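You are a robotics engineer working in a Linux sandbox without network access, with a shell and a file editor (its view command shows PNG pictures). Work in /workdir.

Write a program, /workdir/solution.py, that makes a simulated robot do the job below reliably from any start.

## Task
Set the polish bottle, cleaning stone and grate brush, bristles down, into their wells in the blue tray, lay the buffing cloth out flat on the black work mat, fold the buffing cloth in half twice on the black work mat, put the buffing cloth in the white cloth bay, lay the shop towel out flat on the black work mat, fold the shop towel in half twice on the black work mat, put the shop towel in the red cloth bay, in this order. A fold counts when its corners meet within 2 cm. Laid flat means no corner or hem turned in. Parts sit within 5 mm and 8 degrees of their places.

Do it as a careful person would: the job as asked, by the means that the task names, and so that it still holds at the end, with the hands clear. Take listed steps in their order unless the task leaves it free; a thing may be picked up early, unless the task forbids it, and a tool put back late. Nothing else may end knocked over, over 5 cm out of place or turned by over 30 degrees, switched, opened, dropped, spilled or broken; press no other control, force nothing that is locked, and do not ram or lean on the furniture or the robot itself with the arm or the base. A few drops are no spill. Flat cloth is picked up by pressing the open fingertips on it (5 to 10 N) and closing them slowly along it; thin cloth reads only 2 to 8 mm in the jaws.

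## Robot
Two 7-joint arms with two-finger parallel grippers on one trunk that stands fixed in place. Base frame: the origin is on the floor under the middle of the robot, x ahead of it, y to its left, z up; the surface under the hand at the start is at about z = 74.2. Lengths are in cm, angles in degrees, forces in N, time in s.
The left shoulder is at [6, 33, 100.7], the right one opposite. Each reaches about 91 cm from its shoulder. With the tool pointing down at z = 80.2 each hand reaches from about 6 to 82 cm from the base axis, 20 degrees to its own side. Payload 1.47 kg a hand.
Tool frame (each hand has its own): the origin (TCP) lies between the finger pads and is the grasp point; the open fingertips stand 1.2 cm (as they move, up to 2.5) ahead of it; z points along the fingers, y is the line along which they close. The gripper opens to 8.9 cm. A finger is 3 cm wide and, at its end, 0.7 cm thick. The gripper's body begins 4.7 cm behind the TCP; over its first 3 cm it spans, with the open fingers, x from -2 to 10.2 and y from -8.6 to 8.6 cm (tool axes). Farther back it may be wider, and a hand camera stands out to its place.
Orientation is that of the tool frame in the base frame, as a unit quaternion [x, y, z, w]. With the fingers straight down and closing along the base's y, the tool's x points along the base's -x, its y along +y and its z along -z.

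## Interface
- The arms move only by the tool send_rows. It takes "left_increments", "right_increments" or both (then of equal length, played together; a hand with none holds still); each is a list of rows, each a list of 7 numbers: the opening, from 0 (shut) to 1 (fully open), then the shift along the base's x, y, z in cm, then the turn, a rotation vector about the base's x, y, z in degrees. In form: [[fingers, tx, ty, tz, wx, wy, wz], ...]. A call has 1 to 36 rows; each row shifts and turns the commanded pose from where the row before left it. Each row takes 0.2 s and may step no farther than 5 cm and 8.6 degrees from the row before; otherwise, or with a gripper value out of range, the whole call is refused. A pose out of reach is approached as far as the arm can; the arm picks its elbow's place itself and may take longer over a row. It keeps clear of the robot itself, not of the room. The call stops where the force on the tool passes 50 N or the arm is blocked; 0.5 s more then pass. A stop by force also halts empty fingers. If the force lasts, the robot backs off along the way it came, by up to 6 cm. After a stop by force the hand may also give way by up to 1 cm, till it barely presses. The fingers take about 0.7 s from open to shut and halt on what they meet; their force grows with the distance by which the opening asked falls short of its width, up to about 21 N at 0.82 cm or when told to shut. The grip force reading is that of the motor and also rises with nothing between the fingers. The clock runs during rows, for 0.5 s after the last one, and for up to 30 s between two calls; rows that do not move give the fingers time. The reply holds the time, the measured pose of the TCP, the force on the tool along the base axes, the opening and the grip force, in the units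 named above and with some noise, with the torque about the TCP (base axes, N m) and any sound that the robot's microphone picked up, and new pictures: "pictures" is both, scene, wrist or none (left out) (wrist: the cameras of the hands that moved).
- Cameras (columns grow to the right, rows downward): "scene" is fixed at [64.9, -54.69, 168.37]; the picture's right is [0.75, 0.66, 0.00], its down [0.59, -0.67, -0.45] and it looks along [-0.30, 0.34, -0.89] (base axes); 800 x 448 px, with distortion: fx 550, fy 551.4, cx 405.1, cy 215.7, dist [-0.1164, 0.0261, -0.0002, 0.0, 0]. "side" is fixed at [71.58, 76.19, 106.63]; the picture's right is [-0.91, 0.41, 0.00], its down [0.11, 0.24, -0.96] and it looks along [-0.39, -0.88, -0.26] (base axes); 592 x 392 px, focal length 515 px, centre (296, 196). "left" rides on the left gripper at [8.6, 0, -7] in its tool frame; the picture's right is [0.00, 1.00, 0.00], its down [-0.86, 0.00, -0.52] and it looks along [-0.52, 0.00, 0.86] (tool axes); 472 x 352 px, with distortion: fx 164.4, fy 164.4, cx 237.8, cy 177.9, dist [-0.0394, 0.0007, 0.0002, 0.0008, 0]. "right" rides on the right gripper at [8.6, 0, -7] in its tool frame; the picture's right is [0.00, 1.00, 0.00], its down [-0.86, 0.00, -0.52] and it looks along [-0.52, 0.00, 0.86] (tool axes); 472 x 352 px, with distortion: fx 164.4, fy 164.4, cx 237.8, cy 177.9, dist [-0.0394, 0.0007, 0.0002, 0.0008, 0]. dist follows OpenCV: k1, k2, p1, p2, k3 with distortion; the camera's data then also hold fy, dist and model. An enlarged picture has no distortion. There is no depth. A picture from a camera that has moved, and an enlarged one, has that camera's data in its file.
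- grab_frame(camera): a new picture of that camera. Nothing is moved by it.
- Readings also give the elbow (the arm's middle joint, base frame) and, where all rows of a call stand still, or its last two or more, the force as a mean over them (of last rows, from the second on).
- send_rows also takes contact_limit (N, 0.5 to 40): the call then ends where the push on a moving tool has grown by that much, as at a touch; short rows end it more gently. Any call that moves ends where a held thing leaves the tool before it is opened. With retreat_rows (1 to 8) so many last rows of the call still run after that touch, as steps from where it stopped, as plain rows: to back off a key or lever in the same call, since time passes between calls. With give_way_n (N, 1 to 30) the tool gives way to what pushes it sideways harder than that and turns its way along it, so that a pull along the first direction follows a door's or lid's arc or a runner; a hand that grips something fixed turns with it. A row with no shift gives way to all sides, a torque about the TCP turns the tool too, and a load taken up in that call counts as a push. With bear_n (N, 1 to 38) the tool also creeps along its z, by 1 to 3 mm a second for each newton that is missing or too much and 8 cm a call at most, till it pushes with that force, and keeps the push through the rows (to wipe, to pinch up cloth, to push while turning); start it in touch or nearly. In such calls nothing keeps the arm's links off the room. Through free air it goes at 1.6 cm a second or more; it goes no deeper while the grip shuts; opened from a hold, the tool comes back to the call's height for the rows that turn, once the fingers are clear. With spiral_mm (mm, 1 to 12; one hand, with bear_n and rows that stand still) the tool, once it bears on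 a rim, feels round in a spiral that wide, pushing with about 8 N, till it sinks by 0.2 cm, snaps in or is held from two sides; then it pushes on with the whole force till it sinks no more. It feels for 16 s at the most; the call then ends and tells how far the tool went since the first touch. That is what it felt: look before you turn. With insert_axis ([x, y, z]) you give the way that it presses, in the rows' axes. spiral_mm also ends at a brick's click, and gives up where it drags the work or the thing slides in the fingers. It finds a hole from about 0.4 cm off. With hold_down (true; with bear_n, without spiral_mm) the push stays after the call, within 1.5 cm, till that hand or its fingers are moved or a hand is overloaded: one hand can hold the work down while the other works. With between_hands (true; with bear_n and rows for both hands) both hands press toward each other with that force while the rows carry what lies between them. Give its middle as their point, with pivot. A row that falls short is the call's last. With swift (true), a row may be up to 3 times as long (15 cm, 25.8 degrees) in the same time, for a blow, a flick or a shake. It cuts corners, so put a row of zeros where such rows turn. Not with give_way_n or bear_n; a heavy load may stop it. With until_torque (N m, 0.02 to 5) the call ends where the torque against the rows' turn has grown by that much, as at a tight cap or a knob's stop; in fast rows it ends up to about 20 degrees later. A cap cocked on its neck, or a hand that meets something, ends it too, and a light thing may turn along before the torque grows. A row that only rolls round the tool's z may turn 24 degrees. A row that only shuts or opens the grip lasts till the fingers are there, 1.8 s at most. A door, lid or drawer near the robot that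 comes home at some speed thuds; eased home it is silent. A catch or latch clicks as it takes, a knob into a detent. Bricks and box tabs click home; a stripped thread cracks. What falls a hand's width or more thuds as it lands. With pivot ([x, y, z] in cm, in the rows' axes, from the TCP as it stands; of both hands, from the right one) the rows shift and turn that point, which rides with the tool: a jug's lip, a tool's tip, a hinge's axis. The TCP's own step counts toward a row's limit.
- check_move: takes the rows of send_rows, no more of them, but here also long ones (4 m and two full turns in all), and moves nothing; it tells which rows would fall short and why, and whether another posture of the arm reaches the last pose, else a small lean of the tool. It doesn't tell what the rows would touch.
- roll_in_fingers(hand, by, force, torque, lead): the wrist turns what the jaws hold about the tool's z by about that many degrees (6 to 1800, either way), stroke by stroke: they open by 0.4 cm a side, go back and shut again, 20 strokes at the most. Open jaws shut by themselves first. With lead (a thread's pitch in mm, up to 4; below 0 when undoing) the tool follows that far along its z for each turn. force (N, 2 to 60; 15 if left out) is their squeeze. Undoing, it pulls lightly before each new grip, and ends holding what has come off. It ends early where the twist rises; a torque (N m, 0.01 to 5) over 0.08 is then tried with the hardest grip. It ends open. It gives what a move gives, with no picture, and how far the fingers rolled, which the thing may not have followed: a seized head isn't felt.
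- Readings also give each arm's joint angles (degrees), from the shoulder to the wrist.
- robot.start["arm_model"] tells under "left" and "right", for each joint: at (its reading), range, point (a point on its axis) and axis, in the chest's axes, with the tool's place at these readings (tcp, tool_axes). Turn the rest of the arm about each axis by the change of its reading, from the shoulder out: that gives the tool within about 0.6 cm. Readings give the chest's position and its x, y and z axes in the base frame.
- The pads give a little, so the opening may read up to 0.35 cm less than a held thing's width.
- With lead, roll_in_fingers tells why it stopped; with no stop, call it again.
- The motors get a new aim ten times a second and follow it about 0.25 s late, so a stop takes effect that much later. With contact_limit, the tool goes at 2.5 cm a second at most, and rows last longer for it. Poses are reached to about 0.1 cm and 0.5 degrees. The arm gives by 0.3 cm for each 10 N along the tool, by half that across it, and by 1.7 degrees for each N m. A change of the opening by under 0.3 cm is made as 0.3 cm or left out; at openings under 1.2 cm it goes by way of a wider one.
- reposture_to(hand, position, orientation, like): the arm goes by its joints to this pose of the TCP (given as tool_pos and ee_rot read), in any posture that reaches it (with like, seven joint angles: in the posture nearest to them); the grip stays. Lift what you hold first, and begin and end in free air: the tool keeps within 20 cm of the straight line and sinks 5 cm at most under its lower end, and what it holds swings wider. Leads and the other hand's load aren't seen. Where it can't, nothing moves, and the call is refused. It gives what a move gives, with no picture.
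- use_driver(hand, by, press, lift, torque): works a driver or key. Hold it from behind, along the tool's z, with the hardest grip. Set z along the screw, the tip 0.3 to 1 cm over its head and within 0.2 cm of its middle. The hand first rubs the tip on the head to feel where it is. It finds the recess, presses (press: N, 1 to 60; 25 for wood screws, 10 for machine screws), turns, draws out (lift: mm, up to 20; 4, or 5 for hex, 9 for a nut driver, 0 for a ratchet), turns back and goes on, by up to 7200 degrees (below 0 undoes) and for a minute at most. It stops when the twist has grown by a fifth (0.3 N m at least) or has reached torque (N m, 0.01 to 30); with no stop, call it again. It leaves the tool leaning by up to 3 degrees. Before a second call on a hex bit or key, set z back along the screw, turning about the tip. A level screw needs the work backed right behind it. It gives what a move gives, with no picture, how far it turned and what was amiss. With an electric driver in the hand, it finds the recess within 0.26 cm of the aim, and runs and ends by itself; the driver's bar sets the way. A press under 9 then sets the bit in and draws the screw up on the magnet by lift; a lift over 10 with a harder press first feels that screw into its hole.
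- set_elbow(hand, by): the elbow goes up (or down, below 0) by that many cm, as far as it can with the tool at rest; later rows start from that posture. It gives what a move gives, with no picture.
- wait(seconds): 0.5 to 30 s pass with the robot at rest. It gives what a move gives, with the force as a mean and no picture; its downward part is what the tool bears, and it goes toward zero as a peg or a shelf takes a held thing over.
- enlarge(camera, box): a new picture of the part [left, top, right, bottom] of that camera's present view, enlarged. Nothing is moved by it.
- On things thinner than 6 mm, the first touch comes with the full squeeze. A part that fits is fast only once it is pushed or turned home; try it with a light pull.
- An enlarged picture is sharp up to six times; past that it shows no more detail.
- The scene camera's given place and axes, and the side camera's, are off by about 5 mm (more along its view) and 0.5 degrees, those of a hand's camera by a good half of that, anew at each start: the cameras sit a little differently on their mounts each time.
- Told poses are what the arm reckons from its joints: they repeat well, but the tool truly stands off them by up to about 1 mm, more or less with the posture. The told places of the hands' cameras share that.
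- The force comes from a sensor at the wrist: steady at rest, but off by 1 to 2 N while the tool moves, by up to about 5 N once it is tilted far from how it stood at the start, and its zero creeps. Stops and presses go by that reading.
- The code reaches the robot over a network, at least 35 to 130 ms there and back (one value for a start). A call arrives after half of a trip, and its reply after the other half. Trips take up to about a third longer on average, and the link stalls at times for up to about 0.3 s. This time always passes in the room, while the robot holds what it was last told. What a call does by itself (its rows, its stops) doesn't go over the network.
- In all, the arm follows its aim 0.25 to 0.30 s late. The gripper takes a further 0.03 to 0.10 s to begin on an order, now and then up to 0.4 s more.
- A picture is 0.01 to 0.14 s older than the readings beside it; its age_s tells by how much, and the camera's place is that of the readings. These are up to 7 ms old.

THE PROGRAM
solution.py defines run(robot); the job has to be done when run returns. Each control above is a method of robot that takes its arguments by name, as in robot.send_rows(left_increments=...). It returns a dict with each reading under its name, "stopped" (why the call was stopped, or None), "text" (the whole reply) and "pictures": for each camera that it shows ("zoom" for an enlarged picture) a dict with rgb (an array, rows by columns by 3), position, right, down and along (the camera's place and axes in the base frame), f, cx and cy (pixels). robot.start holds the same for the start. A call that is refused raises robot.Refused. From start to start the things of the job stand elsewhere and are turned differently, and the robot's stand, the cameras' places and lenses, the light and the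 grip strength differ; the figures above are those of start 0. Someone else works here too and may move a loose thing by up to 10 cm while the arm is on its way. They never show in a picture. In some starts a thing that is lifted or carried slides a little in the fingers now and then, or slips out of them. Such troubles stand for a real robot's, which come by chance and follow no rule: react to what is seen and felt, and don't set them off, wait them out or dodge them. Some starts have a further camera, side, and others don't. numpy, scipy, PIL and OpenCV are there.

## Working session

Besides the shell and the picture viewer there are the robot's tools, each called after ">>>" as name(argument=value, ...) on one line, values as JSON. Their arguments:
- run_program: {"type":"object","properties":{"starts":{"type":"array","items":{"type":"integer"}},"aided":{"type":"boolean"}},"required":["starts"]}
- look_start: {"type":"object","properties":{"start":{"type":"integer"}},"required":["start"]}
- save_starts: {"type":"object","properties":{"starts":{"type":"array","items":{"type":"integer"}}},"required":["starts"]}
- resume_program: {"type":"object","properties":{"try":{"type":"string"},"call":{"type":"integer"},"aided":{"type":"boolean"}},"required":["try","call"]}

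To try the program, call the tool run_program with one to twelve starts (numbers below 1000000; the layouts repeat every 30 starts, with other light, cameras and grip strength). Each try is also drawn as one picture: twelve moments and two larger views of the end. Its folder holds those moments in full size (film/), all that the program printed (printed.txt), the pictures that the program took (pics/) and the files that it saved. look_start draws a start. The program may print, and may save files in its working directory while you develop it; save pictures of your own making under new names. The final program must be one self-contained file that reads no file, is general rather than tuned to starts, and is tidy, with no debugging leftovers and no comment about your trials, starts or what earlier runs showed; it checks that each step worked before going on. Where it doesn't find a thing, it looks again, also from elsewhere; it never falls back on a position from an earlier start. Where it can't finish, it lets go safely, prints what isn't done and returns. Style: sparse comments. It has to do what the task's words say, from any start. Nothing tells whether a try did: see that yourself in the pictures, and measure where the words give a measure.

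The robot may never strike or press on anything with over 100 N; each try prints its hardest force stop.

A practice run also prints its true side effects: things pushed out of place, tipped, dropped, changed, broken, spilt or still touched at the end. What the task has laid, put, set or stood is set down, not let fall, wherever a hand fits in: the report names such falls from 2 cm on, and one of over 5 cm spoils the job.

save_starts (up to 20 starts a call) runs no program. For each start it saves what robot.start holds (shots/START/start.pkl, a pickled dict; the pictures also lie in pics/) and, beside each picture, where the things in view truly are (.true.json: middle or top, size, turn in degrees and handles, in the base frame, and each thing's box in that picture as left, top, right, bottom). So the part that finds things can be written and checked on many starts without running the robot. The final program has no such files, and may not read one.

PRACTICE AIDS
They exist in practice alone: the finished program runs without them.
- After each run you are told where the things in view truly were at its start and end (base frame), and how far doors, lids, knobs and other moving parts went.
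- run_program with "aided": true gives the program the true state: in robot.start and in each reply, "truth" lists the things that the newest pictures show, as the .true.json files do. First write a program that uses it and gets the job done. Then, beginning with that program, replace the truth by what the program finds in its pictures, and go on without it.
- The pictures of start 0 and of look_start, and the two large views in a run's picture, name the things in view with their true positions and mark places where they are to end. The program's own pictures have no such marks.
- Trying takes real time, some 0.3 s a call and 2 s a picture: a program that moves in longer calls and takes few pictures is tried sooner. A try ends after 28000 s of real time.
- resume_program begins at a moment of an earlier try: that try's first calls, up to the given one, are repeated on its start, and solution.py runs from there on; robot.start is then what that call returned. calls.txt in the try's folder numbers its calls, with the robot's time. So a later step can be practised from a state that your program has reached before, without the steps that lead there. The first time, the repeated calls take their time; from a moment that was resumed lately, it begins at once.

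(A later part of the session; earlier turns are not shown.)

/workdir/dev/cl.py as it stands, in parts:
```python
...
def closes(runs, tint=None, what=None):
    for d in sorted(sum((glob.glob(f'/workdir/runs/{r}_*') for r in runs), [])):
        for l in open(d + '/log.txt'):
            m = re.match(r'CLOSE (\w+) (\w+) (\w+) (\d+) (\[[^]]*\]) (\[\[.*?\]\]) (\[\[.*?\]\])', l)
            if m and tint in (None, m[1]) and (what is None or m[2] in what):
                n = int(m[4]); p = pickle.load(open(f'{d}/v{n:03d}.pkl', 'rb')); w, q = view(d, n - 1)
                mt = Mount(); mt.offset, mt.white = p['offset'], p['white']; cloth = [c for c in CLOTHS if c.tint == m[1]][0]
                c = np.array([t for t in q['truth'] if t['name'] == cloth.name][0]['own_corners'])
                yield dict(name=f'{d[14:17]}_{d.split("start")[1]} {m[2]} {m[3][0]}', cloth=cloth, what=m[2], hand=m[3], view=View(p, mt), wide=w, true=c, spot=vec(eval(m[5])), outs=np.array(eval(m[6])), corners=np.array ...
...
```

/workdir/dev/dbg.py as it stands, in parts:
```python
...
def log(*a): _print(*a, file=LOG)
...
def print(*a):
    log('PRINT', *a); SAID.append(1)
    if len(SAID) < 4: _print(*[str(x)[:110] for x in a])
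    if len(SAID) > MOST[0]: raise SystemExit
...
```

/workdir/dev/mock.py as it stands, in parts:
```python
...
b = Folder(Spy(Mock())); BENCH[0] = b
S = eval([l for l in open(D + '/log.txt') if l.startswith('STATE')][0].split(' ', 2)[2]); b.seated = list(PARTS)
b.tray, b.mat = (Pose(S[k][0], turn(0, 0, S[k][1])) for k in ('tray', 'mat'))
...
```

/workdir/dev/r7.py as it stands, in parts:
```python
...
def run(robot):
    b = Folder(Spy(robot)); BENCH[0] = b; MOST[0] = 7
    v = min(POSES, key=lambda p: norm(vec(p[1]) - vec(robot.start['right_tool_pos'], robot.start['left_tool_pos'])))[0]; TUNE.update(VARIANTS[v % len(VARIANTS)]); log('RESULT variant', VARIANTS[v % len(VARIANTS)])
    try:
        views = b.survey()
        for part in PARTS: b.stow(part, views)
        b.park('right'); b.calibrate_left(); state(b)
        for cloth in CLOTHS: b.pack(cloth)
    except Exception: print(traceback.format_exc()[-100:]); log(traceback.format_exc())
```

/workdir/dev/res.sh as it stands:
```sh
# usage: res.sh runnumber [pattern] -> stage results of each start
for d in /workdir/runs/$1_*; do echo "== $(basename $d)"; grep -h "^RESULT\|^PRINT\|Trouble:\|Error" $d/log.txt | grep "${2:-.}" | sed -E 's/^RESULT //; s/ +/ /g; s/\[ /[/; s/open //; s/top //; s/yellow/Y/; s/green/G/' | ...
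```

>>> run_program(starts=[2,5,6,7,11,12,15,16,17,18,20,21], aided=true)

```text
start 2: the program ran to its end; ended at 583 s after 359 calls; force stops 0; side effects: none; picture: runs/098_start2/film.png
truly, at the start (base frame, cm): polish bottle middle [43.4, 13.4, 80.1], turned 151.0 degrees; cleaning stone middle [55.3, 2.2, 76.3], turned -63.0 degrees; grate brush middle [44.3, -4.5, 76.1], turned -144.0 degrees; buffing cloth middle [35.1, 41.8, 74.6], its own corners [[25.0, 55.5, 74.1], [25.4, 29.5, 74.1], [44.5, 28.0, 74.1], [45.3, 54.0, 74.1]], 62% lying open; black work mat top [45.6, 3.9, 74.2], turned -90.0 degrees; white cloth bay top [36.6, -30.3, 74.3], turned -90.0 degrees; shop towel middle [65.0, 41.6, 74.8], its own corners [[55.4, 53.5, 74.1], [55.0, 27.3, 74.2], [76.9, 30.8, 74.1], [73.5, 56.4, 74.1]], 61% lying open; red cloth bay top [54.6, -30.3, 74.3], turned -90.0 degrees; care kit tray middle [45.6, -27.1, 75.5], turned -90.0 degrees
truly, at the end (base frame, cm): polish bottle middle [32.9, -17.5, 80.3], turned 155.0 degrees; cleaning stone middle [41.6, -17.5, 76.5], turned -90.0 degrees; grate brush middle [55.1, -17.5, 76.3], turned -90.0 degrees; buffing cloth middle [36.2, -30.8, 74.9], its own corners [[29.1, -37.8, 74.8], [30.0, -37.2, 75.8], [29.2, -36.4, 75.8], [29.0, -36.2, 74.8]], 26% lying open; black work mat top [45.6, 3.9, 74.2], turned -90.0 degrees; white cloth bay top [36.6, -30.3, 74.3], turned -90.0 degrees; shop towel middle [55.5, -30.2, 75.0], its own corners [[62.1, -23.2, 74.5], [61.9, -23.8, 74.9], [63.2, -25.1, 74.8], [63.2, -24.6, 74.7]], 26% lying open; red cloth bay top [54.6, -30.3, 74.3], turned -90.0 degrees; care kit tray middle [45.6, -27.1, 75.5], turned -90.0 degrees

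start 5: the program ran to its end; ended at 619 s after 380 calls; force stops 0; side effects: none; picture: runs/098_start5/film.png
truly, at the start (base frame, cm): polish bottle middle [43.4, 4.6, 80.1], turned 37.0 degrees; cleaning stone middle [28.2, -13.1, 76.3], turned -147.0 degrees; grate brush middle [45.6, -7.5, 76.1], turned 125.0 degrees; buffing cloth middle [30.2, 28.8, 74.6], its own corners [[19.6, 42.2, 74.1], [21.3, 15.9, 74.1], [40.1, 15.3, 74.1], [39.9, 41.4, 74.1]], 63% lying open; black work mat top [40.6, -6.1, 74.2], turned -90.0 degrees; white cloth bay top [31.6, -40.3, 74.3], turned -90.0 degrees; shop towel middle [58.7, 27.5, 74.8], its own corners [[49.0, 39.3, 74.1], [48.8, 13.2, 74.1], [70.7, 16.9, 74.1], [67.1, 42.4, 74.1]], 60% lying open; red cloth bay top [49.6, -40.3, 74.3], turned -90.0 degrees; care kit tray middle [40.6, -37.1, 75.5], turned -90.0 degrees
truly, at the end (base frame, cm): polish bottle middle [27.8, -27.6, 80.3], turned 45.0 degrees; cleaning stone middle [36.6, -27.6, 76.5], turned 90.0 degrees; grate brush middle [50.0, -27.7, 76.3], turned 90.0 degrees; buffing cloth middle [30.0, -41.4, 74.9], its own corners [[24.1, -48.4, 74.5], [24.4, -48.3, 75.9], [22.9, -48.1, 75.7], [24.2, -48.5, 74.7]], 27% lying open; black work mat top [40.6, -6.1, 74.2], turned -90.0 degrees; white cloth bay top [31.6, -40.3, 74.3], turned -90.0 degrees; shop towel middle [51.1, -41.3, 75.0], its own corners [[57.6, -34.4, 74.5], [57.5, -35.2, 75.8], [58.3, -35.6, 74.6], [57.8, -35.0, 75.4]], 26% lying open; red cloth bay top [49.6, -40.3, 74.3], turned -90.0 degrees; care kit tray middle [40.6, -37.1, 75.5], turned -90.0 degrees; polish carton middle [80.2, 39.1, 80.5], turned -88.0 degrees
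polish bottle: stopped in row 3 (right hand): the held thing left the tool; the commanded pose is now the meas

start 6: the program ran to its end; ended at 613 s after 384 calls; force stops 0; side effects: none; picture: runs/098_start6/film.png
truly, at the start (base frame, cm): polish bottle middle [50.9, -1.6, 80.1], turned -151.0 degrees; cleaning stone middle [47.1, -19.4, 76.3], turned -10.0 degrees; grate brush middle [39.1, -3.9, 76.1], turned 59.0 degrees; buffing cloth middle [29.2, 23.2, 74.6], its own corners [[18.3, 36.4, 74.1], [20.6, 10.1, 74.1], [39.4, 9.9, 74.1], [38.6, 36.0, 74.1]], 63% lying open; black work mat top [40.6, -11.1, 74.2], turned -90.0 degrees; white cloth bay top [31.6, -45.3, 74.3], turned -90.0 degrees; shop towel middle [55.6, 21.7, 74.9], its own corners [[47.1, 34.4, 74.1], [44.2, 8.4, 74.1], [66.5, 10.0, 74.1], [65.4, 35.6, 74.1]], 61% lying open; red cloth bay top [49.6, -45.3, 74.3], turned -90.0 degrees; care kit tray middle [40.6, -42.1, 75.5], turned -90.0 degrees
truly, at the end (base frame, cm): polish bottle middle [27.8, -32.5, 80.3], turned -160.0 degrees; cleaning stone middle [36.5, -32.5, 76.5], turned -90.0 degrees; grate brush middle [50.1, -32.4, 76.3], turned 90.0 degrees; buffing cloth middle [30.1, -45.4, 74.9], its own corners [[23.9, -52.5, 74.6], [24.3, -51.9, 76.1], [22.9, -51.6, 75.8], [24.1, -51.8, 74.6]], 27% lying open; black work mat top [40.6, -11.1, 74.2], turned -90.0 degrees; white cloth bay top [31.6, -45.3, 74.3], turned -90.0 degrees; shop towel middle [52.9, -44.1, 75.5], its own corners [[56.9, -38.7, 74.5], [58.0, -37.4, 77.4], [59.4, -37.9, 77.3], [57.7, -36.4, 75.1]], 24% lying open; red cloth bay top [49.6, -45.3, 74.3], turned -90.0 degrees; care kit tray middle [40.6, -42.1, 75.5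], turned -90.0 degrees; polish carton middle [80.2, 34.1, 80.5], turned -88.0 degrees

start 7: the program ran to its end; ended at 592 s after 377 calls; force stops 0; side effects: none; picture: runs/098_start7/film.png
truly, at the start (base frame, cm): polish bottle middle [64.0, -5.3, 80.1], turned 24.0 degrees; cleaning stone middle [53.5, -17.0, 76.3], turned -14.0 degrees; grate brush middle [48.7, 1.5, 76.1], turned 29.0 degrees; buffing cloth middle [42.0, 22.6, 74.6], its own corners [[31.5, 36.2, 74.1], [33.3, 9.6, 74.1], [51.9, 9.1, 74.1], [51.5, 35.3, 74.1]], 62% lying open; black work mat top [50.6, -11.1, 74.2], turned -90.0 degrees; white cloth bay top [41.6, -45.3, 74.3], turned -90.0 degrees; shop towel middle [67.4, 27.7, 74.8], its own corners [[61.5, 41.7, 74.1], [54.0, 16.5, 74.2], [75.7, 14.1, 74.1], [79.5, 39.6, 74.1]], 61% lying open; red cloth bay top [59.6, -45.3, 74.3], turned -90.0 degrees; care kit tray middle [50.6, -42.1, 75.5], turned -90.0 degrees
truly, at the end (base frame, cm): polish bottle middle [37.7, -32.5, 80.3], turned 23.0 degrees; cleaning stone middle [46.4, -32.5, 76.5], turned -90.0 degrees; grate brush middle [60.0, -32.5, 76.3], turned 90.0 degrees; buffing cloth middle [40.1, -45.6, 75.2], its own corners [[33.9, -52.0, 74.5], [34.2, -51.5, 75.9], [33.1, -51.1, 75.4], [34.0, -51.9, 74.6]], 24% lying open; black work mat top [50.6, -11.1, 74.2], turned -90.0 degrees; white cloth bay top [41.5, -45.3, 74.3], turned -90.0 degrees; shop towel middle [60.5, -44.3, 75.0], its own corners [[65.9, -37.4, 74.5], [66.2, -37.2, 75.0], [67.6, -37.5, 74.6], [67.5, -37.8, 74.5]], 26% lying open; red cloth bay top [59.5, -45.3, 74.3], turned -90.0 degrees; care kit tray middle [50.5, -42.1, 75.5], turned -90.0 degrees
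shop towel: the two layers are not both in the fingers

start 11: the program ran to its end; ended at 644 s after 389 calls; force stops 0; side effects: none; picture: runs/098_start11/film.png
truly, at the start (base frame, cm): polish bottle middle [68.6, 0.9, 80.1], turned -104.0 degrees; cleaning stone middle [51.9, 8.5, 76.3], turned 107.0 degrees; grate brush middle [43.6, 2.1, 76.1], turned -6.0 degrees; buffing cloth middle [47.0, 32.6, 74.6], its own corners [[36.5, 46.2, 74.1], [38.3, 19.6, 74.1], [56.9, 19.1, 74.1], [56.5, 45.3, 74.1]], 62% lying open; black work mat top [55.6, -1.1, 74.2], turned -90.0 degrees; white cloth bay top [46.6, -35.3, 74.3], turned -90.0 degrees; shop towel middle [70.9, 32.0, 74.8], its own corners [[63.9, 45.5, 74.1], [58.3, 20.0, 74.2], [80.6, 19.3, 74.1], [82.1, 44.9, 74.1]], 61% lying open; red cloth bay top [64.6, -35.3, 74.3], turned -90.0 degrees; care kit tray middle [55.6, -32.1, 75.5], turned -90.0 degrees
truly, at the end (base frame, cm): polish bottle middle [43.5, -22.8, 80.3], turned -103.0 degrees; cleaning stone middle [52.1, -22.7, 76.5], turned 91.0 degrees; grate brush middle [65.6, -22.6, 76.3], turned -89.0 degrees; buffing cloth middle [46.9, -35.7, 75.0], its own corners [[40.8, -43.1, 74.6], [41.1, -42.4, 75.8], [40.7, -42.2, 75.8], [40.9, -42.4, 74.7]], 25% lying open; black work mat top [55.6, -1.1, 74.2], turned -90.0 degrees; white cloth bay top [47.4, -35.5, 74.3], turned -90.0 degrees; shop towel middle [68.1, -34.6, 75.4], its own corners [[73.4, -28.5, 74.5], [74.2, -29.0, 77.3], [74.0, -29.7, 75.3], [73.1, -27.6, 75.4]], 23% lying open; red cloth bay top [65.4, -35.4, 74.3], turned -90.0 degrees; care kit tray middle [56.3, -32.3, 75.5], turned -90.0 degrees

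start 12: the program ran to its end; ended at 674 s after 417 calls; force stops 0; side effects: none; picture: runs/098_start12/film.png
truly, at the start (base frame, cm): polish bottle middle [45.2, -6.3, 80.1], turned -30.0 degrees; cleaning stone middle [57.0, -1.9, 76.3], turned -51.0 degrees; grate brush middle [59.2, 6.2, 76.1], turned 80.0 degrees; buffing cloth middle [39.5, 36.3, 74.6], its own corners [[28.9, 49.6, 74.1], [30.6, 23.6, 74.1], [49.4, 22.7, 74.1], [49.2, 48.9, 74.1]], 62% lying open; black work mat top [50.6, -1.1, 74.2], turned -90.0 degrees; white cloth bay top [41.6, -35.3, 74.3], turned -90.0 degrees; shop towel middle [65.6, 35.2, 74.8], its own corners [[55.1, 46.2, 74.1], [56.8, 20.1, 74.2], [78.2, 25.4, 74.1], [72.8, 50.6, 74.1]], 60% lying open; red cloth bay top [59.6, -35.3, 74.3], turned -90.0 degrees; care kit tray middle [50.6, -32.1, 75.5], turned -90.0 degrees
truly, at the end (base frame, cm): polish bottle middle [38.0, -22.4, 80.3], turned -29.0 degrees; cleaning stone middle [46.6, -22.2, 76.5], turned -88.0 degrees; grate brush middle [60.3, -21.8, 76.4], turned 92.0 degrees; buffing cloth middle [41.0, -36.1, 74.9], its own corners [[36.5, -44.2, 74.5], [36.0, -43.5, 76.2], [34.4, -42.1, 75.5], [35.2, -43.1, 75.1]], 26% lying open; black work mat top [50.6, -1.1, 74.2], turned -90.0 degrees; white cloth bay top [42.0, -35.1, 74.3], turned -89.0 degrees; shop towel middle [64.1, -33.2, 76.3], its own corners [[68.2, -25.8, 77.7], [66.5, -25.4, 79.0], [68.6, -33.8, 74.5], [57.6, -35.8, 74.7]], 25% lying open; red cloth bay top [60.0, -34.6, 74.3], turned -89.0 degrees; care kit tray middle [50.9, -31.7, 75.5], turned -89.0 degrees
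shop towel: the two layers are not both in the fingers

start 15: the program ran to its end; ended at 643 s after 382 calls; force stops 0; side effects: none; picture: runs/098_start15/film.png
truly, at the start (base frame, cm): polish bottle middle [43.8, -10.1, 80.1], turned 174.0 degrees; cleaning stone middle [41.4, -3.0, 76.3], turned -124.0 degrees; grate brush middle [55.3, -4.0, 76.1], turned -67.0 degrees; buffing cloth middle [35.2, 33.0, 74.6], its own corners [[24.3, 46.2, 74.1], [26.6, 19.9, 74.1], [45.3, 19.6, 74.1], [44.7, 45.7, 74.1]], 63% lying open; black work mat top [45.6, -1.1, 74.2], turned -90.0 degrees; white cloth bay top [36.6, -35.3, 74.3], turned -90.0 degrees; shop towel middle [64.2, 35.2, 74.9], its own corners [[59.2, 49.6, 74.1], [49.9, 25.0, 74.2], [71.7, 21.1, 74.1], [77.2, 46.3, 74.1]], 61% lying open; red cloth bay top [54.6, -35.3, 74.3], turned -90.0 degrees; care kit tray middle [45.6, -32.1, 75.5], turned -90.0 degrees
truly, at the end (base frame, cm): polish bottle middle [32.8, -22.4, 80.3], turned 173.0 degrees; cleaning stone middle [41.5, -22.4, 76.5], turned -90.0 degrees; grate brush middle [55.1, -22.5, 76.3], turned -90.0 degrees; buffing cloth middle [34.9, -35.8, 74.9], its own corners [[29.1, -42.8, 74.6], [28.9, -42.6, 75.9], [27.8, -41.7, 76.1], [28.3, -41.7, 74.8]], 27% lying open; black work mat top [45.6, -1.1, 74.2], turned -90.0 degrees; white cloth bay top [36.6, -35.3, 74.3], turned -90.0 degrees; shop towel middle [55.7, -34.9, 75.0], its own corners [[62.1, -27.9, 74.5], [61.9, -28.3, 75.3], [63.3, -29.2, 74.5], [62.4, -28.7, 75.1]], 27% lying open; red cloth bay top [54.6, -35.3, 74.3], turned -90.0 degrees; care kit tray middle [45.6, -32.1, 75.5], turned -90.0 degrees

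start 16: the program ran to its end; ended at 464 s after 283 calls; force stops 5, the hardest at 58 N; side effects: none; picture: runs/098_start16/film.png
truly, at the start (base frame, cm): polish bottle middle [27.2, 10.8, 80.1], turned 85.0 degrees; cleaning stone middle [30.1, -8.2, 76.3], turned -154.0 degrees; grate brush middle [45.7, -10.5, 76.1], turned -119.0 degrees; buffing cloth middle [29.9, 32.8, 74.5], its own corners [[18.2, 45.6, 74.1], [21.8, 19.4, 74.1], [40.4, 19.8, 74.1], [38.9, 45.9, 74.1]], 64% lying open; black work mat top [40.6, -1.1, 74.2], turned -90.0 degrees; white cloth bay top [31.6, -35.3, 74.3], turned -90.0 degrees; shop towel middle [56.3, 35.7, 74.8], its own corners [[51.8, 50.2, 74.1], [41.9, 25.9, 74.2], [63.5, 21.4, 74.1], [69.6, 46.4, 74.1]], 61% lying open; red cloth bay top [49.6, -35.3, 74.3], turned -90.0 degrees; care kit tray middle [40.6, -32.1, 75.5], turned -90.0 degrees
truly, at the end (base frame, cm): polish bottle middle [28.0, -22.5, 80.3], turned 85.0 degrees; cleaning stone middle [36.7, -22.5, 76.5], turned 90.0 degrees; grate brush middle [50.2, -22.5, 76.3], turned -90.0 degrees; buffing cloth middle [32.0, -34.2, 75.6], its own corners [[24.8, -26.4, 74.5], [40.0, -30.0, 75.9], [39.0, -31.1, 74.5], [38.7, -28.1, 75.6]], 28% lying open; black work mat top [40.6, -1.1, 74.2], turned -90.0 degrees; white cloth bay top [31.7, -35.3, 74.3], turned -90.0 degrees; shop towel middle [56.3, 35.7, 74.8], its own corners [[51.8, 50.2, 74.1], [41.9, 25.9, 74.2], [63.5, 21.4, 74.1], [69.6, 46.4, 74.1]], 61% lying open; red cloth bay top [49.7, -35.3, 74.3], turned -90.0 degrees; care kit tray middle [40.7, -32.1, 75.5], turned -90.0 degrees; polish carton middle [80.2, 44.1, 80.5], turned -88.0 degrees
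cleaning stone: stopped in row 8 (right hand): the held thing left the tool; the commanded pose is now the mea
buffing cloth: stopped in row 14 (right hand): the arm was blocked (forearm on something outside); the command
buffing cloth: stopped in row 6 (right hand): the force on the tool passed its limit at 50 N (the readings are

start 17: the program ran to its end; ended at 592 s after 336 calls; force stops 3, the hardest at 80 N; side effects: none; picture: runs/098_start17/film.png
truly, at the start (base frame, cm): polish bottle middle [61.4, -16.0, 80.1], turned -118.0 degrees; cleaning stone middle [68.8, -7.6, 76.3], turned -42.0 degrees; grate brush middle [46.1, -4.4, 76.1], turned -93.0 degrees; buffing cloth middle [40.2, 25.4, 74.5], its own corners [[29.2, 38.3, 74.1], [31.8, 12.2, 74.1], [50.5, 12.2, 74.1], [49.5, 38.3, 74.1]], 63% lying open; black work mat top [50.6, -11.1, 74.2], turned -90.0 degrees; white cloth bay top [41.6, -45.3, 74.3], turned -90.0 degrees; shop towel middle [65.6, 22.3, 74.8], its own corners [[57.9, 35.4, 74.1], [53.7, 9.6, 74.2], [75.7, 10.0, 74.1], [76.1, 35.7, 74.1]], 61% lying open; red cloth bay top [59.6, -45.3, 74.3], turned -90.0 degrees; care kit tray middle [50.6, -42.1, 75.5], turned -90.0 degrees
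truly, at the end (base frame, cm): polish bottle middle [37.9, -32.5, 80.3], turned -119.0 degrees; cleaning stone middle [46.4, -32.5, 76.5], turned -90.0 degrees; grate brush middle [60.1, -32.6, 76.3], turned -90.0 degrees; buffing cloth middle [40.0, -46.0, 74.9], its own corners [[34.8, -53.6, 74.5], [34.9, -53.4, 76.1], [33.2, -53.1, 76.0], [33.5, -52.3, 74.9]], 27% lying open; black work mat top [50.6, -11.1, 74.2], turned -90.0 degrees; white cloth bay top [41.6, -45.3, 74.3], turned -90.0 degrees; shop towel middle [41.7, -11.1, 74.5], its own corners [[34.9, 2.9, 74.3], [35.6, -24.7, 74.7], [35.1, -24.5, 75.0], [35.3, 3.0, 75.4]], 52% lying open; red cloth bay top [59.6, -45.3, 74.3], turned -90.0 degrees; care kit tray middle [50.6, -42.1, 75.5], turned -90.0 degrees
shop towel: the two layers are not both in the fingers
shop towel: a hand fell short of its place
While letting go: a hand fell short of its place

start 18: the program ran to its end; ended at 654 s after 402 calls; force stops 0; side effects: none; picture: runs/098_start18/film.png
truly, at the start (base frame, cm): polish bottle middle [60.8, -11.6, 80.1], turned -29.0 degrees; cleaning stone middle [53.4, 3.0, 76.3], turned 70.0 degrees; grate brush middle [44.5, -7.0, 76.1], turned 7.0 degrees; buffing cloth middle [42.0, 32.6, 74.6], its own corners [[31.5, 46.2, 74.1], [33.3, 19.6, 74.1], [51.9, 19.1, 74.1], [51.5, 45.3, 74.1]], 62% lying open; black work mat top [50.6, -1.1, 74.2], turned -90.0 degrees; white cloth bay top [41.6, -35.3, 74.3], turned -90.0 degrees; shop towel middle [68.8, 37.0, 74.9], its own corners [[59.8, 49.4, 74.1], [57.8, 23.4, 74.2], [79.8, 25.5, 74.1], [78.1, 51.2, 74.1]], 60% lying open; red cloth bay top [59.6, -35.3, 74.3], turned -90.0 degrees; care kit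 tray middle [50.6, -32.1, 75.5], turned -90.0 degrees
truly, at the end (base frame, cm): polish bottle middle [39.7, -22.4, 80.3], turned -28.0 degrees; cleaning stone middle [48.3, -22.1, 76.5], turned 92.0 degrees; grate brush middle [61.9, -21.6, 76.3], turned -88.0 degrees; buffing cloth middle [43.4, -36.6, 74.8], its own corners [[39.2, -44.1, 74.5], [38.5, -44.1, 75.6], [36.9, -44.2, 75.6], [36.8, -43.2, 74.7]], 28% lying open; black work mat top [50.6, -1.1, 74.2], turned -90.0 degrees; white cloth bay top [43.8, -35.0, 74.3], turned -88.0 degrees; shop towel middle [67.4, -29.0, 77.0], its own corners [[70.2, -25.2, 74.6], [68.9, -28.2, 81.9], [69.8, -26.6, 75.0], [69.2, -25.2, 74.5]], 10% lying open; red cloth bay top [61.8, -34.4, 74.3], turned -88.0 degrees; care kit tray middle [52.7, -31.5, 75.5], turned -88.0 degrees
shop towel: the two layers are not both in the fingers

start 20: the program ran to its end; ended at 625 s after 386 calls; force stops 0; side effects: none; picture: runs/098_start20/film.png
truly, at the start (base frame, cm): polish bottle middle [32.5, -13.7, 80.1], turned -112.0 degrees; cleaning stone middle [52.8, -9.1, 76.3], turned -90.0 degrees; grate brush middle [44.1, -17.9, 76.1], turned -9.0 degrees; buffing cloth middle [29.0, 28.2, 74.5], its own corners [[18.3, 41.8, 74.1], [21.2, 14.8, 74.1], [39.0, 14.7, 74.1], [38.6, 40.8, 74.1]], 63% lying open; black work mat top [40.6, -11.1, 74.2], turned -90.0 degrees; white cloth bay top [31.6, -45.3, 74.3], turned -90.0 degrees; shop towel middle [55.9, 24.6, 74.8], its own corners [[52.4, 39.4, 74.1], [40.7, 15.8, 74.2], [62.0, 9.8, 74.1], [69.9, 34.3, 74.1]], 61% lying open; red cloth bay top [49.6, -45.3, 74.3], turned -90.0 degrees; care kit tray middle [40.6, -42.1, 75.5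], turned -90.0 degrees
truly, at the end (base frame, cm): polish bottle middle [27.9, -32.4, 80.3], turned -112.0 degrees; cleaning stone middle [36.6, -32.5, 76.5], turned -90.0 degrees; grate brush middle [49.9, -32.5, 76.3], turned -90.0 degrees; buffing cloth middle [29.8, -45.0, 75.0], its own corners [[23.8, -52.0, 74.7], [23.6, -51.2, 75.9], [22.9, -51.1, 75.6], [23.9, -51.6, 74.7]], 26% lying open; black work mat top [40.6, -11.1, 74.2], turned -90.0 degrees; white cloth bay top [31.6, -45.3, 74.3], turned -90.0 degrees; shop towel middle [51.2, -44.9, 75.2], its own corners [[56.5, -37.9, 74.5], [56.2, -37.4, 74.9], [57.9, -38.6, 74.6], [56.5, -37.1, 74.8]], 26% lying open; red cloth bay top [49.6, -45.3, 74.3], turned -90.0 degrees; care kit tray middle [40.6, -42.1, 75.5], turned -90.0 degrees; polish carton middle [81.2, 34.1, 80.5], turned -87.0 degrees

start 21: the program ran to its end; ended at 772 s after 470 calls; force stops 0; side effects: none; picture: runs/098_start21/film.png
truly, at the start (base frame, cm): polish bottle middle [62.5, -12.2, 80.1], turned 32.0 degrees; cleaning stone middle [56.0, 1.0, 76.3], turned 112.0 degrees; grate brush middle [46.2, -2.8, 76.1], turned -169.0 degrees; buffing cloth middle [42.0, 32.6, 74.6], its own corners [[31.5, 46.2, 74.1], [33.3, 19.6, 74.1], [51.9, 19.1, 74.1], [51.5, 45.3, 74.1]], 62% lying open; black work mat top [50.6, -1.1, 74.2], turned -90.0 degrees; white cloth bay top [41.6, -35.3, 74.3], turned -90.0 degrees; shop towel middle [69.0, 35.4, 74.8], its own corners [[60.7, 48.2, 74.1], [57.6, 22.3, 74.2], [79.6, 23.5, 74.1], [79.0, 49.2, 74.1]], 61% lying open; red cloth bay top [59.6, -35.3, 74.3], turned -90.0 degrees; care kit tray middle [50.6, -32.1, 75.5], turned -90.0 degrees
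truly, at the end (base frame, cm): polish bottle middle [37.8, -22.6, 80.3], turned 32.0 degrees; cleaning stone middle [46.5, -22.6, 76.5], turned 90.0 degrees; grate brush middle [60.3, -22.5, 76.4], turned 90.0 degrees; buffing cloth middle [40.7, -35.9, 74.9], its own corners [[35.8, -44.4, 75.2], [37.0, -43.8, 75.9], [35.2, -43.0, 75.6], [36.0, -43.8, 75.0]], 26% lying open; black work mat top [50.6, -1.1, 74.2], turned -90.0 degrees; white cloth bay top [41.6, -35.4, 74.3], turned -90.0 degrees; shop towel middle [61.1, -35.3, 75.2], its own corners [[65.4, -28.7, 74.5], [67.2, -28.2, 75.3], [68.3, -28.6, 74.5], [65.1, -27.5, 75.0]], 27% lying open; red cloth bay top [59.6, -35.4, 74.3], turned -90.0 degrees; care kit tray middle [50.6, -32.2, 75.5], turned -90.0 degrees
cleaning stone: stopped in row 1 (right hand): the held thing left the tool; the commanded pose is now the mea
grate brush: the fingers met something on the way down
grate brush: the part is not in the fingers
```

```bash
cd /workdir; cat > dev/r2.sh <<'F'
cd /workdir; sh dev/res.sh $1 | grep -v "seen\| flat #\|pinned\|${2:-weave}" | sed -E 's/c0 \[[^]]*\] //; s/ rel//; s/ #[0-9]+//; s/ hook (right|curl|closed) op ([0-9.]+) ([0-9.]+) gf.*/@\1 \2/; s/ hook left op ([0-9.]+) ([0-9.]+) gf.*/@L \2/; s/ behind ([0-9.]+).*/@b \1/; s/^variant/@/' | awk '/^@/ {printf "%s ", substr($0,2); next} {print}' | cut -c1-${3:-150}
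F
sh dev/r2.sh 098 "weave\|over\|^G\|curl\|towel" | grep -v "^right\|^closed.*==" | head -130
```

```text
== 098_start11
 {'pre': 0, 'along': 4.4} Y fold1 [-0.2,0.0,1.2] [0.4,-0.3,1.2] max 1.3
Y fold2 [[-0.1,-0.6,1.5],[-0.2,0.6,1.2],[-0.1,-0.6,0.2]] max 1.6 xy 1.2
closed 0.37 Y scooped [[-0.2,-1.3,1.5],[-0.2,0.1,1.3],[0.0,-0.5,0.3]] max 2.0 xy 1.4
Y bay [[2.5,0.9,1.2],[1.0,1.1,1.3],[0.6,0.7,0.4]] max 2.9 xy 2.7
Y square [[0.3,0.7,1.2],[0.0,0.9,1.2],[0.1,0.7,0.1]] max 1.5 xy 0.9
 {'pre': 1.1, 'along': 4.4} Y fold1 [-0.1,0.2,1.2] [0.6,-0.2,1.2] max 1.4
Y fold2 [[0.5,-0.4,1.3],[0.2,0.4,1.0],[0.2,-0.6,0.1]] max 1.4 xy 1.0
closed 0.32 Y scooped [[0.4,-1.0,1.3],[0.4,0.6,1.0],[0.3,-0.5,0.1]] max 1.7 xy 1.6
Y bay [[0.6,3.8,0.1],[-1.2,3.9,-0.1],[-1.0,2.3,0.1]] max 4.1 xy 4.1
Y square [[-0.3,0.6,1.5],[-1.7,2.3,1.0],[-1.3,1.1,0.6]] max 3.0 xy 2.9
Y square [[-0.5,0.7,1.6],[-2.0,2.2,1.0],[-1.3,1.1,0.6]] max 3.1 xy 3.0
Y square [[-0.5,0.7,1.8],[-2.0,2.1,1.1],[-1.3,1.1,0.7]] max 3.1 xy 2.9
 {'pre': 0, 'along': 6.5} Y fold1 [-0.3,0.5,1.2] [0.8,0.1,0.9] max 1.3
Y fold2 [[0.4,0.1,1.3],[0.0,0.8,0.8],[0.6,-0.2,0.0]] max 1.4 xy 1.2
closed 0.4 Y scooped [[0.5,-0.8,1.2],[0.3,0.2,0.9],[0.7,-0.2,0.1]] max 1.5 xy 1.0
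Y bay [[2.2,2.0,1.3],[0.4,2.7,1.2],[0.2,1.7,0.9]] max 3.2 xy 3.0
Y square [[-0.2,0.2,1.3],[-1.2,1.1,1.5],[-0.8,1.1,0.2]] max 2.2 xy 1.6
 {'pre': 1.1, 'along': 6.5} PRINT cleaning stone: stopped in row 8 (right hand): the held thing left the tool; the commanded pose is now the measured 
Y fold1 [-0.5,0.6,1.2] [0.6,-0.2,1.2] max 1.4
Y fold2 [[0.5,-0.8,1.3],[-0.6,0.3,0.9],[0.2,-0.4,0.0]] max 1.6 xy 1.6
closed 0.29 Y scooped [[0.5,-1.5,1.3],[-0.6,0.2,0.9],[0.2,-0.3,0.1]] max 2.1 xy 2.0
PRINT buffing cloth: stopped in row 14 (right hand): the arm was blocked (forearm on something outside); the commanded pose is now the measured one
Y fold2 [[-4.3,-0.1,1.2],[-2.2,-0.2,1.6],[-0.9,0.3,1.2]] max 4.5 xy 4.3
closed 1.04 closed 0.4 Y scooped [[-5.5,0.2,1.3],[-4.5,-1.1,1.1],[-2.1,-0.1,0.9]] max 5.7 xy 5.5
Y bay [[15.2,-3.6,1.4],[14.2,-4.7,0.0],[13.9,-1.7,1.1]] max 15.7 xy 15.6
PRINT buffing cloth: stopped in row 6 (right hand): the force on the tool passed its limit at 50 N (the readings are from after the stop); the command
Y bay [[15.2,-3.6,1.4],[14.2,-4.7,0.0],[13.9,-1.7,1.1]] max 15.7 xy 15.6
PRINT buffing cloth: stopped in row 7 (right hand): the force on the tool passed its limit at 57 N (the readings are from after the stop); the command
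Y bay [[15.2,-3.6,1.4],[14.2,-4.7,0.0],[13.9,-1.7,1.1]] max 15.7 xy 15.6
PRINT buffing cloth: stopped in row 7 (right hand): the force on the tool passed its limit at 57 N (the readings are from after the stop); the command
Y bay [[15.2,-3.6,1.4],[14.2,-4.7,0.0],[13.9,-1.7,1.1]] max 15.7 xy 15.6
PRINT buffing cloth: stopped in row 7 (right hand): the force on the tool passed its limit at 58 N (the readings are from after the stop); the command
Y bay [[15.2,-3.6,1.4],[14.2,-4.7,0.0],[13.9,-1.7,1.1]] max 15.7 xy 15.6
PRINT buffing cloth: stopped in row 6 (right hand): the force on the tool passed its limit at 50 N (the readings are from after the stop); the command
PRINT oth.name} is not folded in its bay')
<run_path>.Trouble: the buffing cloth is not folded in its bay
== 098_start17
 {'pre': 0, 'along': 5.4} Y fold1 [-0.4,0.3,1.2] [0.7,0.0,1.2] max 1.4
Y fold2 [[0.2,-0.7,1.5],[-0.6,0.1,1.0],[0.5,-0.2,0.1]] max 1.7 xy 1.1
closed 0.29 Y scooped [[0.2,-1.2,1.5],[-0.5,0.1,1.2],[0.5,-0.1,0.3]] max 1.9 xy 1.5
Y bay [[1.5,2.7,1.5],[-0.4,2.8,1.5],[-0.5,2.1,1.1]] max 3.4 xy 3.1
Y square [[0.1,0.2,1.6],[-1.6,0.5,1.5],[-1.3,1.3,0.4]] max 2.2 xy 1.8
PRINT While backing off: a hand fell short of its place
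PRINT While backing off: a hand fell short of its place
== 098_start18
 {'pre': 1.1, 'along': 5.4} Y fold1 [-0.5,0.3,1.2] [0.5,-0.2,1.2] max 1.3
Y fold2 [[0.2,-0.6,1.5],[-0.5,0.2,0.9],[0.1,-0.3,0.1]] max 1.6 xy 1.1
closed 0.35 Y scooped [[0.2,-0.6,1.4],[-0.3,0.5,1.0],[0.2,-0.2,0.1]] max 1.5 xy 1.2
Y bay [[-0.3,4.2,1.3],[-1.8,3.8,1.4],[-1.6,3.1,0.7]] max 4.4 xy 4.2
Y square [[-1.0,0.0,1.3],[-2.4,0.0,1.2],[-2.3,1.0,0.2]] max 2.7 xy 2.5
 {'pre': 0, 'along': 6.5} Y fold1 [-0.2,0.2,1.2] [0.4,0.0,1.0] max 1.2
Y fold2 [[0.5,-0.8,1.4],[0.0,-0.2,1.0],[0.3,-0.4,0.2]] max 1.7 xy 0.9
closed 0.36 Y scooped [[0.4,-1.3,1.3],[0.0,-0.3,1.0],[0.2,-0.3,0.2]] max 1.9 xy 1.4
Y bay [[2.3,1.4,1.2],[1.1,1.9,1.2],[0.3,1.8,0.3]] max 2.9 xy 2.7
Y square [[0.9,0.6,1.0],[0.1,1.4,1.0],[0.0,1.6,0.0]] max 1.7 xy 1.6
 {'pre': 0, 'along': 4.4} Y fold1 [-0.3,0.7,1.4] [0.8,-0.1,1.2] max 1.6
Y fold2 [[0.2,-0.2,1.4],[-0.6,0.3,0.9],[0.4,-0.2,0.2]] max 1.4 xy 1.1
closed 0.27 Y scooped [[0.1,-1.1,1.5],[-0.5,0.4,1.0],[0.4,-0.1,0.2]] max 1.9 xy 1.6
Y bay [[2.4,1.6,1.1],[0.5,1.4,0.9],[0.3,0.5,0.5]] max 3.1 xy 2.9
Y square [[-0.2,0.8,1.2],[-0.8,0.9,0.9],[0.1,0.4,0.0]] max 1.5 xy 1.2
 {'pre': 1.1, 'along': 4.4} PRINT cleaning stone: stopped in row 1 (right hand): the held thing left the tool; the commanded pose is now the measured 
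PRINT grate brush: the fingers met something on the way down
PRINT grate brush: the part is not in the fingers
Y fold1 [-0.5,0.2,1.2] [0.1,-0.2,1.1] max 1.3
Y fold2 [[-0.1,-0.5,1.4],[-0.6,0.6,1.0],[-0.1,-0.5,0.2]] max 1.5 xy 1.2
closed 1.08 closed 0.4 Y scooped [[-0.6,-0.9,1.2],[-0.7,0.6,1.0],[0.0,-0.1,0.1]] max 1.6 xy 1.5
Y bay [[1.2,2.6,0.3],[-0.1,1.9,0.1],[0.4,0.9,0.0]] max 2.9 xy 2.9
Y square [[1.7,0.6,0.7],[-0.2,1.5,0.3],[0.4,0.6,-0.2]] max 2.1 xy 2.1
Y square [[1.0,0.8,0.6],[-0.6,1.5,0.2],[0.2,0.6,-0.3]] max 1.8 xy 1.7
Y square [[1.2,0.6,0.7],[-0.6,1.4,0.4],[0.2,0.6,-0.2]] max 2.0 xy 2.0
 {'pre': 1.1, 'along': 6.5} PRINT polish bottle: stopped in row 3 (right hand): the held thing left the tool; the commanded pose is now the measured o
Y fold1 [-0.3,0.2,1.2] [-0.2,-0.4,1.2] max 1.3
Y fold2 [[-0.3,-0.9,1.6],[-0.7,0.3,1.0],[-0.3,-0.6,0.1]] max 1.9 xy 1.3
closed 0.3 Y scooped [[-0.5,-1.1,1.4],[-0.7,0.4,1.0],[-0.3,-0.6,0.1]] max 1.8 xy 1.5
Y bay [[1.9,2.7,1.3],[0.3,2.5,1.2],[0.7,0.6,1.3]] max 3.5 xy 3.3
Y square [[0.3,0.1,1.4],[-1.2,0.3,1.2],[0.1,-0.1,0.2]] max 1.7 xy 1.5
 {'pre': 0, 'along': 5.4} Y fold1 [-0.2,0.2,1.3] [-0.2,-0.4,1.2] max 1.3
Y fold2 [[0.1,-1.6,1.6],[-0.2,0.6,1.1],[-0.5,-0.8,0.2]] max 2.3 xy 2.2
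closed 0.36 Y scooped [[0.1,-2.2,1.7],[-0.2,0.0,1.3],[-0.5,-0.7,0.3]] max 2.8 xy 2.2
Y bay [[2.9,2.0,1.5],[0.7,2.0,1.3],[0.8,1.1,0.9]] max 3.8 xy 3.5
Y square [[0.4,0.6,1.5],[-1.0,0.9,1.2],[0.2,0.6,0.0]] max 1.8 xy 1.4
 {'pre': 1.1, 'along': 5.4} Y fold1 [-0.2,0.2,1.2] [0.9,0.0,1.2] max 1.5
Y fold2 [[0.4,-1.3,1.5],[-0.4,0.3,0.9],[0.5,-0.2,0.1]] max 2.0 xy 1.8
closed 0.81 closed 0.37 Y scooped [[0.2,-1.5,1.4],[-0.3,0.2,1.0],[0.6,0.1,0.2]] max 2.1 xy 1.8
Y bay [[2.5,2.0,1.2],[0.5,1.7,0.9],[0.3,0.6,0.6]] max 3.4 xy 3.2
Y square [[0.3,0.6,1.4],[-0.8,1.0,0.9],[0.1,0.2,0.1]] max 1.6 xy 1.3
```

```bash
cd /workdir; cat > dev/tb.py <<'F'
"""tb.py RUN tint stages: corner offsets from c0 as (hem, open edge) outward, in mm"""
import sys, re, glob, ast, numpy as np
run, tint, stages = sys.argv[1], sys.argv[2], sys.argv[3].split(',')
for d in sorted(sum((glob.glob(f'/workdir/runs/{r}_*') for r in run.split(',')), []), key=lambda d: (d[:17], int(d.split('start')[1]))):
    out, cur = [d.split('start')[1].rjust(2)], None
    for l in open(d + '/log.txt'):
        w = l.split()
        if l.startswith('RESULT variant') and 'v' in stages: out.append(','.join(str(v) for v in ast.literal_eval(l[15:]).values()))
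        if l.startswith('pack ('): cur = 'yellow' if 'buffing' in l else 'green'
        if cur != tint: continue
        if l.startswith('PRINT') and 'P' in stages: out.append('!' + l.split(': ', 1)[-1][:28].strip() + '!')
        if not l.startswith('RESULT'): continue
        if w[1] == 'hook' and w[2] in stages: out.append(f'{w[2][0].upper()}{w[5 if w[2] == "left" else 4]}')
        if w[1] == 'weave' and 'weave' in stages: out.append('w' + re.sub(r'\s+', ' ', l[15:].strip()).replace('score ', '').replace('guess-c', 'g').replace('err ', ''))
        if w[1] == tint and w[2] in stages:
            if w[2] == 'fold1': out.append(f'1:{w[4]}{w[5]}'); continue
            rel = np.array(ast.literal_eval(w[7])); inbay = w[2] in ('bay', 'square', 'over', 'end'); s = 1 if tint == 'green' else -1
            r = np.c_[s * rel[:, 1], s * rel[:, 0], rel[:, 2]] if inbay else np.c_[-rel[:, 0], rel[:, 1], rel[:, 2]]
            r = np.round(r * 10).astype(int)
            out.append(f'{w[2][:3]}({r[0,0]},{r[0,1]},{r[0,2]}|{r[1,0]},{r[1,1]},{r[1,2]}|{r[2,0]},{r[2,1]}){w[9]}')
    print(' '.join(out))
F
python3 dev/tb.py 098 yellow v,untouched,fold2,closed,scooped,over,bay; echo;  python3 dev/tb.py 098 green fold1,curl,right,left,fold2,P; echo; python3 dev/tb.py 098 green v,closed,scooped,over,bay,square
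```

```text
 2 0,6.5 unt(-5,-8,14|0,-2,10|-3,-4)1.7 fol(-5,-8,14|0,-2,10|-3,-4)1.7 C0.36 sco(-4,-13,13|0,-3,10|-2,-3)1.9 ove(-9,19,28|-15,16,13|-18,2)3.5 bay(-14,-23,12|-19,-11,12|-18,-3)2.9
 5 1.1,6.5 unt(3,-9,16|7,3,10|3,-6)1.9 fol(3,-9,16|7,3,10|3,-6)1.9 C0.3 sco(5,-11,14|7,4,10|3,-6)1.8 ove(-19,24,25|-17,15,7|-10,11)4.0 bay(-27,-19,13|-25,-3,12|-6,-7)3.5
 6 0,5.4 unt(-1,-26,16|2,6,12|5,-8)3.2 fol(-1,-16,16|2,6,11|5,-8)2.3 C0.36 sco(-1,-22,17|2,0,13|5,-7)2.8 ove(-16,28,31|-14,21,9|-11,15)4.5 bay(-20,-29,15|-20,-7,13|-11,-8)3.8
 7 1.1,5.4 unt(-5,-14,15|4,3,9|-5,-2)2.1 fol(-4,-13,15|4,3,9|-5,-2)2.0 C0.81 C0.37 sco(-2,-15,14|3,2,10|-6,1)2.1 ove(-18,30,30|-14,25,8|-12,12)4.6 bay(-20,-25,12|-17,-5,9|-6,-3)3.4
11 0,4.4 unt(1,-6,15|2,6,12|1,-6)1.6 fol(1,-6,15|2,6,12|1,-6)1.6 C0.37 sco(2,-13,15|2,1,13|0,-5)2.0 ove(-4,38,31|-5,17,11|-8,9)4.9 bay(-9,-25,12|-11,-10,13|-7,-6)2.9
12 1.1,4.4 unt(-5,-4,13|-2,4,10|-2,-6)1.4 fol(-5,-4,13|-2,4,10|-2,-6)1.4 C0.32 sco(-4,-10,13|-4,6,10|-3,-5)1.7 ove(-45,18,7|-45,13,-13|-28,5)4.9 bay(-38,-6,1|-39,12,-1|-23,10)4.1
15 0,6.5 unt(-4,1,13|0,8,8|-6,-2)1.4 fol(-4,1,13|0,8,8|-6,-2)1.4 C0.4 sco(-5,-8,12|-3,2,9|-7,-2)1.5 ove(-3,53,19|-8,47,2|-4,31)5.6 bay(-20,-22,13|-27,-4,12|-17,-2)3.2
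16 1.1,6.5 unt(-5,-8,13|6,3,9|-2,-4)1.6 fol(-5,-8,13|6,3,9|-2,-4)1.6 C0.29 sco(-5,-15,13|6,2,9|-2,-3)2.1 fol(43,-1,12|22,-2,16|9,3)4.5 C1.04 C0.4 sco(55,2,13|45,-11,11|21,-1)5.7 ove(32,19,164|30,-3,145|1,17)16.8 bay(36,-152,14|47,-142,0|17,-139)15.7 bay(36,-152,14|47,-142,0|17,-139)15.7 bay(36,-152,14|47,-142,0|17,-139)15.7 bay(36,-152,14|47,-142,0|17,-139)15.7 bay(36,-152,14|47,-142,0|17,-139)15.7
17 0,5.4 unt(-2,-6,15|6,1,10|-5,-2)1.6 fol(-2,-7,15|6,1,10|-5,-2)1.7 C0.29 sco(-2,-12,15|5,1,12|-5,-1)1.9 ove(-25,19,15|-24,14,-5|-25,3)3.5 bay(-27,-15,15|-28,4,15|-21,5)3.4
18 1.1,5.4 unt(-2,-6,15|5,2,9|-1,-3)1.6 fol(-2,-6,15|5,2,9|-1,-3)1.6 C0.35 sco(-2,-6,14|3,5,10|-2,-2)1.5 ove(-37,13,-2|-36,7,-21|-35,-1)4.2 bay(-42,3,13|-38,18,14|-31,16)4.4
20 0,4.4 unt(-2,-2,14|6,3,9|-4,-2)1.4 fol(-2,-2,14|6,3,9|-4,-2)1.4 C0.27 sco(-1,-11,15|5,4,10|-4,-1)1.9 ove(-22,28,29|-17,24,9|-8,16)4.6 bay(-16,-24,11|-14,-5,9|-5,-3)3.1
21 1.1,4.4 unt(1,-5,14|6,6,10|1,-5)1.5 fol(1,-5,14|6,6,10|1,-5)1.5 C1.08 C0.4 sco(6,-9,12|7,6,10|0,-1)1.6 ove(-21,46,20|-13,43,5|-6,21)5.4 bay(-26,-12,3|-19,1,1|-9,-4)2.9

 2 C0.15 1:[-0.1,-0.2,1.2][0.0,0.3,1.1] R0.24 L0.24 fol(2,-1,6|3,7,3|2,1)0.9
 5 C0.15 1:[-0.2,-0.1,1.3][-0.1,0.2,1.1] R0.23 L0.27 fol(2,-1,6|4,7,3|2,0)0.9
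 6 C0.16 1:[2.2,-0.6,0.9][3.9,0.2,0.4] 1:[-2.0,-0.4,0.2][-2.1,-0.9,1.4] 1:[0.6,-0.8,1.3][-1.1,-0.5,1.4] R0.2 L0.29 fol(-129,-110,23|-7,21,2|13,-13)18.0
 7 C0.15 1:[-0.3,0.1,1.2][-0.1,0.2,1.1] R0.7 !the two layers are not both! 1:[-0.5,0.1,0.1][-0.2,-0.2,1.1] R0.22 L0.3 fol(-1,-3,5|5,4,1|2,-2)1.0
11 C0.15 1:[0.1,-0.1,1.2][0.2,0.4,1.1] R0.22 L0.3 fol(2,0,4|-4,23,0|6,-4)2.9
12 C0.2 1:[0.8,-0.1,1.4][1.1,0.1,1.6] 1:[-1.3,-0.2,1.1][-1.3,-0.5,1.1] R0.23 !the two layers are not both! 1:[-0.6,-0.4,1.1][-1.3,-0.6,1.0] 1:[0.3,-0.2,1.2][0.8,0.3,1.4] R0.2 L0.29 fol(-97,-121,24|3,-4,2|-4,4)15.7
15 C0.16 1:[-0.2,0.2,1.2][0.7,0.4,1.2] R0.24 L0.24 fol(-1,-4,5|-3,11,0|3,-4)1.6
16
17 C0.14 1:[-0.6,0.2,1.2][0.5,0.7,1.1] R0.83 !the two layers are not both! 1:[-0.8,0.4,0.1][0.4,0.6,1.1] R0.25 L0.29 !a hand fell short of its pla! !a hand fell short of its pla! !a hand fell short of its pla! !a hand fell short of its pla! !stopped in row 9 (right hand! !stopped in row 4 (left hand)! !stopped in row 4 (right hand!
18 C0.17 1:[0.7,0.1,1.5][0.0,-0.5,1.0] R0.0 !the two layers are not both! 1:[1.1,1.1,1.0][-0.2,-0.5,1.0] 1:[-0.5,0.1,1.2][0.1,-1.1,1.1] R0.21 L0.35 fol(-101,-110,22|-6,-4,2|8,-18)15.1
20 C0.15 1:[-0.2,-0.1,1.2][0.2,0.4,1.1] R0.23 L0.27 fol(1,-2,4|-3,17,0|4,-3)2.1
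21 C0.14 1:[-0.7,0.0,1.1][-0.9,0.2,1.2] R0.25 L0.32 fol(-2,16,5|4,25,-2|17,-4)3.2

 2 0,6.5 C0.41 sco(1,-10,6|2,5,3|2,1)1.5 ove(-5,31,26|-15,20,4|-12,21)4.1 bay(-11,-19,6|-22,2,4|-16,5)2.5 squ(-6,-2,4|-19,11,3|-14,11)2.2
 5 1.1,6.5 C0.46 sco(3,-15,6|-1,3,3|0,2)1.9 ove(12,24,26|2,16,6|7,15)3.7 bay(0,-22,7|-7,-3,5|-2,-2)2.3 squ(-8,-1,13|-12,7,1|-6,2)1.5
 6 0,5.4 C1.03 C0.76 C0.43 sco(-132,-108,31|-6,16,0|15,-14)17.9 ove(-37,24,87|-4,15,-10|11,8)10.3 bay(-35,-77,4|-5,13,4|11,-18)9.5 squ(13,11,29|8,25,28|23,8)3.8
 7 1.1,5.4 C0.44 sco(6,-18,4|3,0,3|2,-1)1.9 ove(-14,33,9|-16,25,-7|-12,23)3.7 bay(-24,-5,7|-23,9,4|-17,8)2.5 squ(2,3,5|-1,17,1|-4,16)1.7
11 0,4.4 C0.41 sco(3,-12,4|-5,22,0|5,-3)3.5 ove(-1,27,23|-11,10,-14|1,17)4.2 bay(1,-21,4|-11,12,10|3,-10)3.6 squ(5,6,22|-5,6,7|11,-5)2.3 squ(-5,8,28|-12,6,8|9,-3)3.0
12 1.1,4.4 C1.13 C1.07 C0.99 sco(-94,-123,18|1,3,1|-7,14)16.3 ove(-44,43,49|-56,41,-93|-121,-58)20.1 bay(-29,-26,-13|-90,20,-29|-105,-92)14.3 squ(4,-17,13|-80,4,-32|-100,-106)14.9
15 0,6.5 C0.4 sco(-1,-16,11|-4,4,7|0,-13)2.1 ove(-9,32,29|-12,14,6|-7,18)4.4 bay(-14,-22,6|-21,1,3|-10,-2)2.7 squ(-4,-2,8|-13,12,0|-8,3)1.8
16 1.1,6.5
17 0,5.4
18 1.1,5.4 C0.49 sco(-96,-115,32|-12,4,0|7,-11)15.3 ove(-91,31,142|-8,18,-4|10,9)17.1 bay(-103,-124,31|-6,6,0|11,-18)16.5 squ(-33,-24,76|-14,-4,4|0,-11)8.6 squ(-34,-17,74|-14,-4,5|0,-10)8.3 squ(-30,-14,73|-14,-4,4|0,-10)8.0
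20 0,4.4 C0.46 sco(8,-18,4|-3,7,2|3,1)2.7 ove(-12,18,23|-16,7,-3|3,11)3.2 bay(-7,-23,5|-16,3,6|7,-4)2.8 squ(5,-3,4|-7,14,1|8,0)2.1
21 1.1,4.4 C0.43 sco(6,16,5|4,27,-2|17,-2)3.2 ove(-1,20,-4|-8,18,-24|7,18)3.1 bay(-1,6,7|-2,24,0|9,-6)3.3 squ(4,18,9|1,29,0|11,-4)3.5 squ(5,17,9|1,29,0|12,-3)3.4 squ(5,18,8|1,29,0|12,-3)3.4
```

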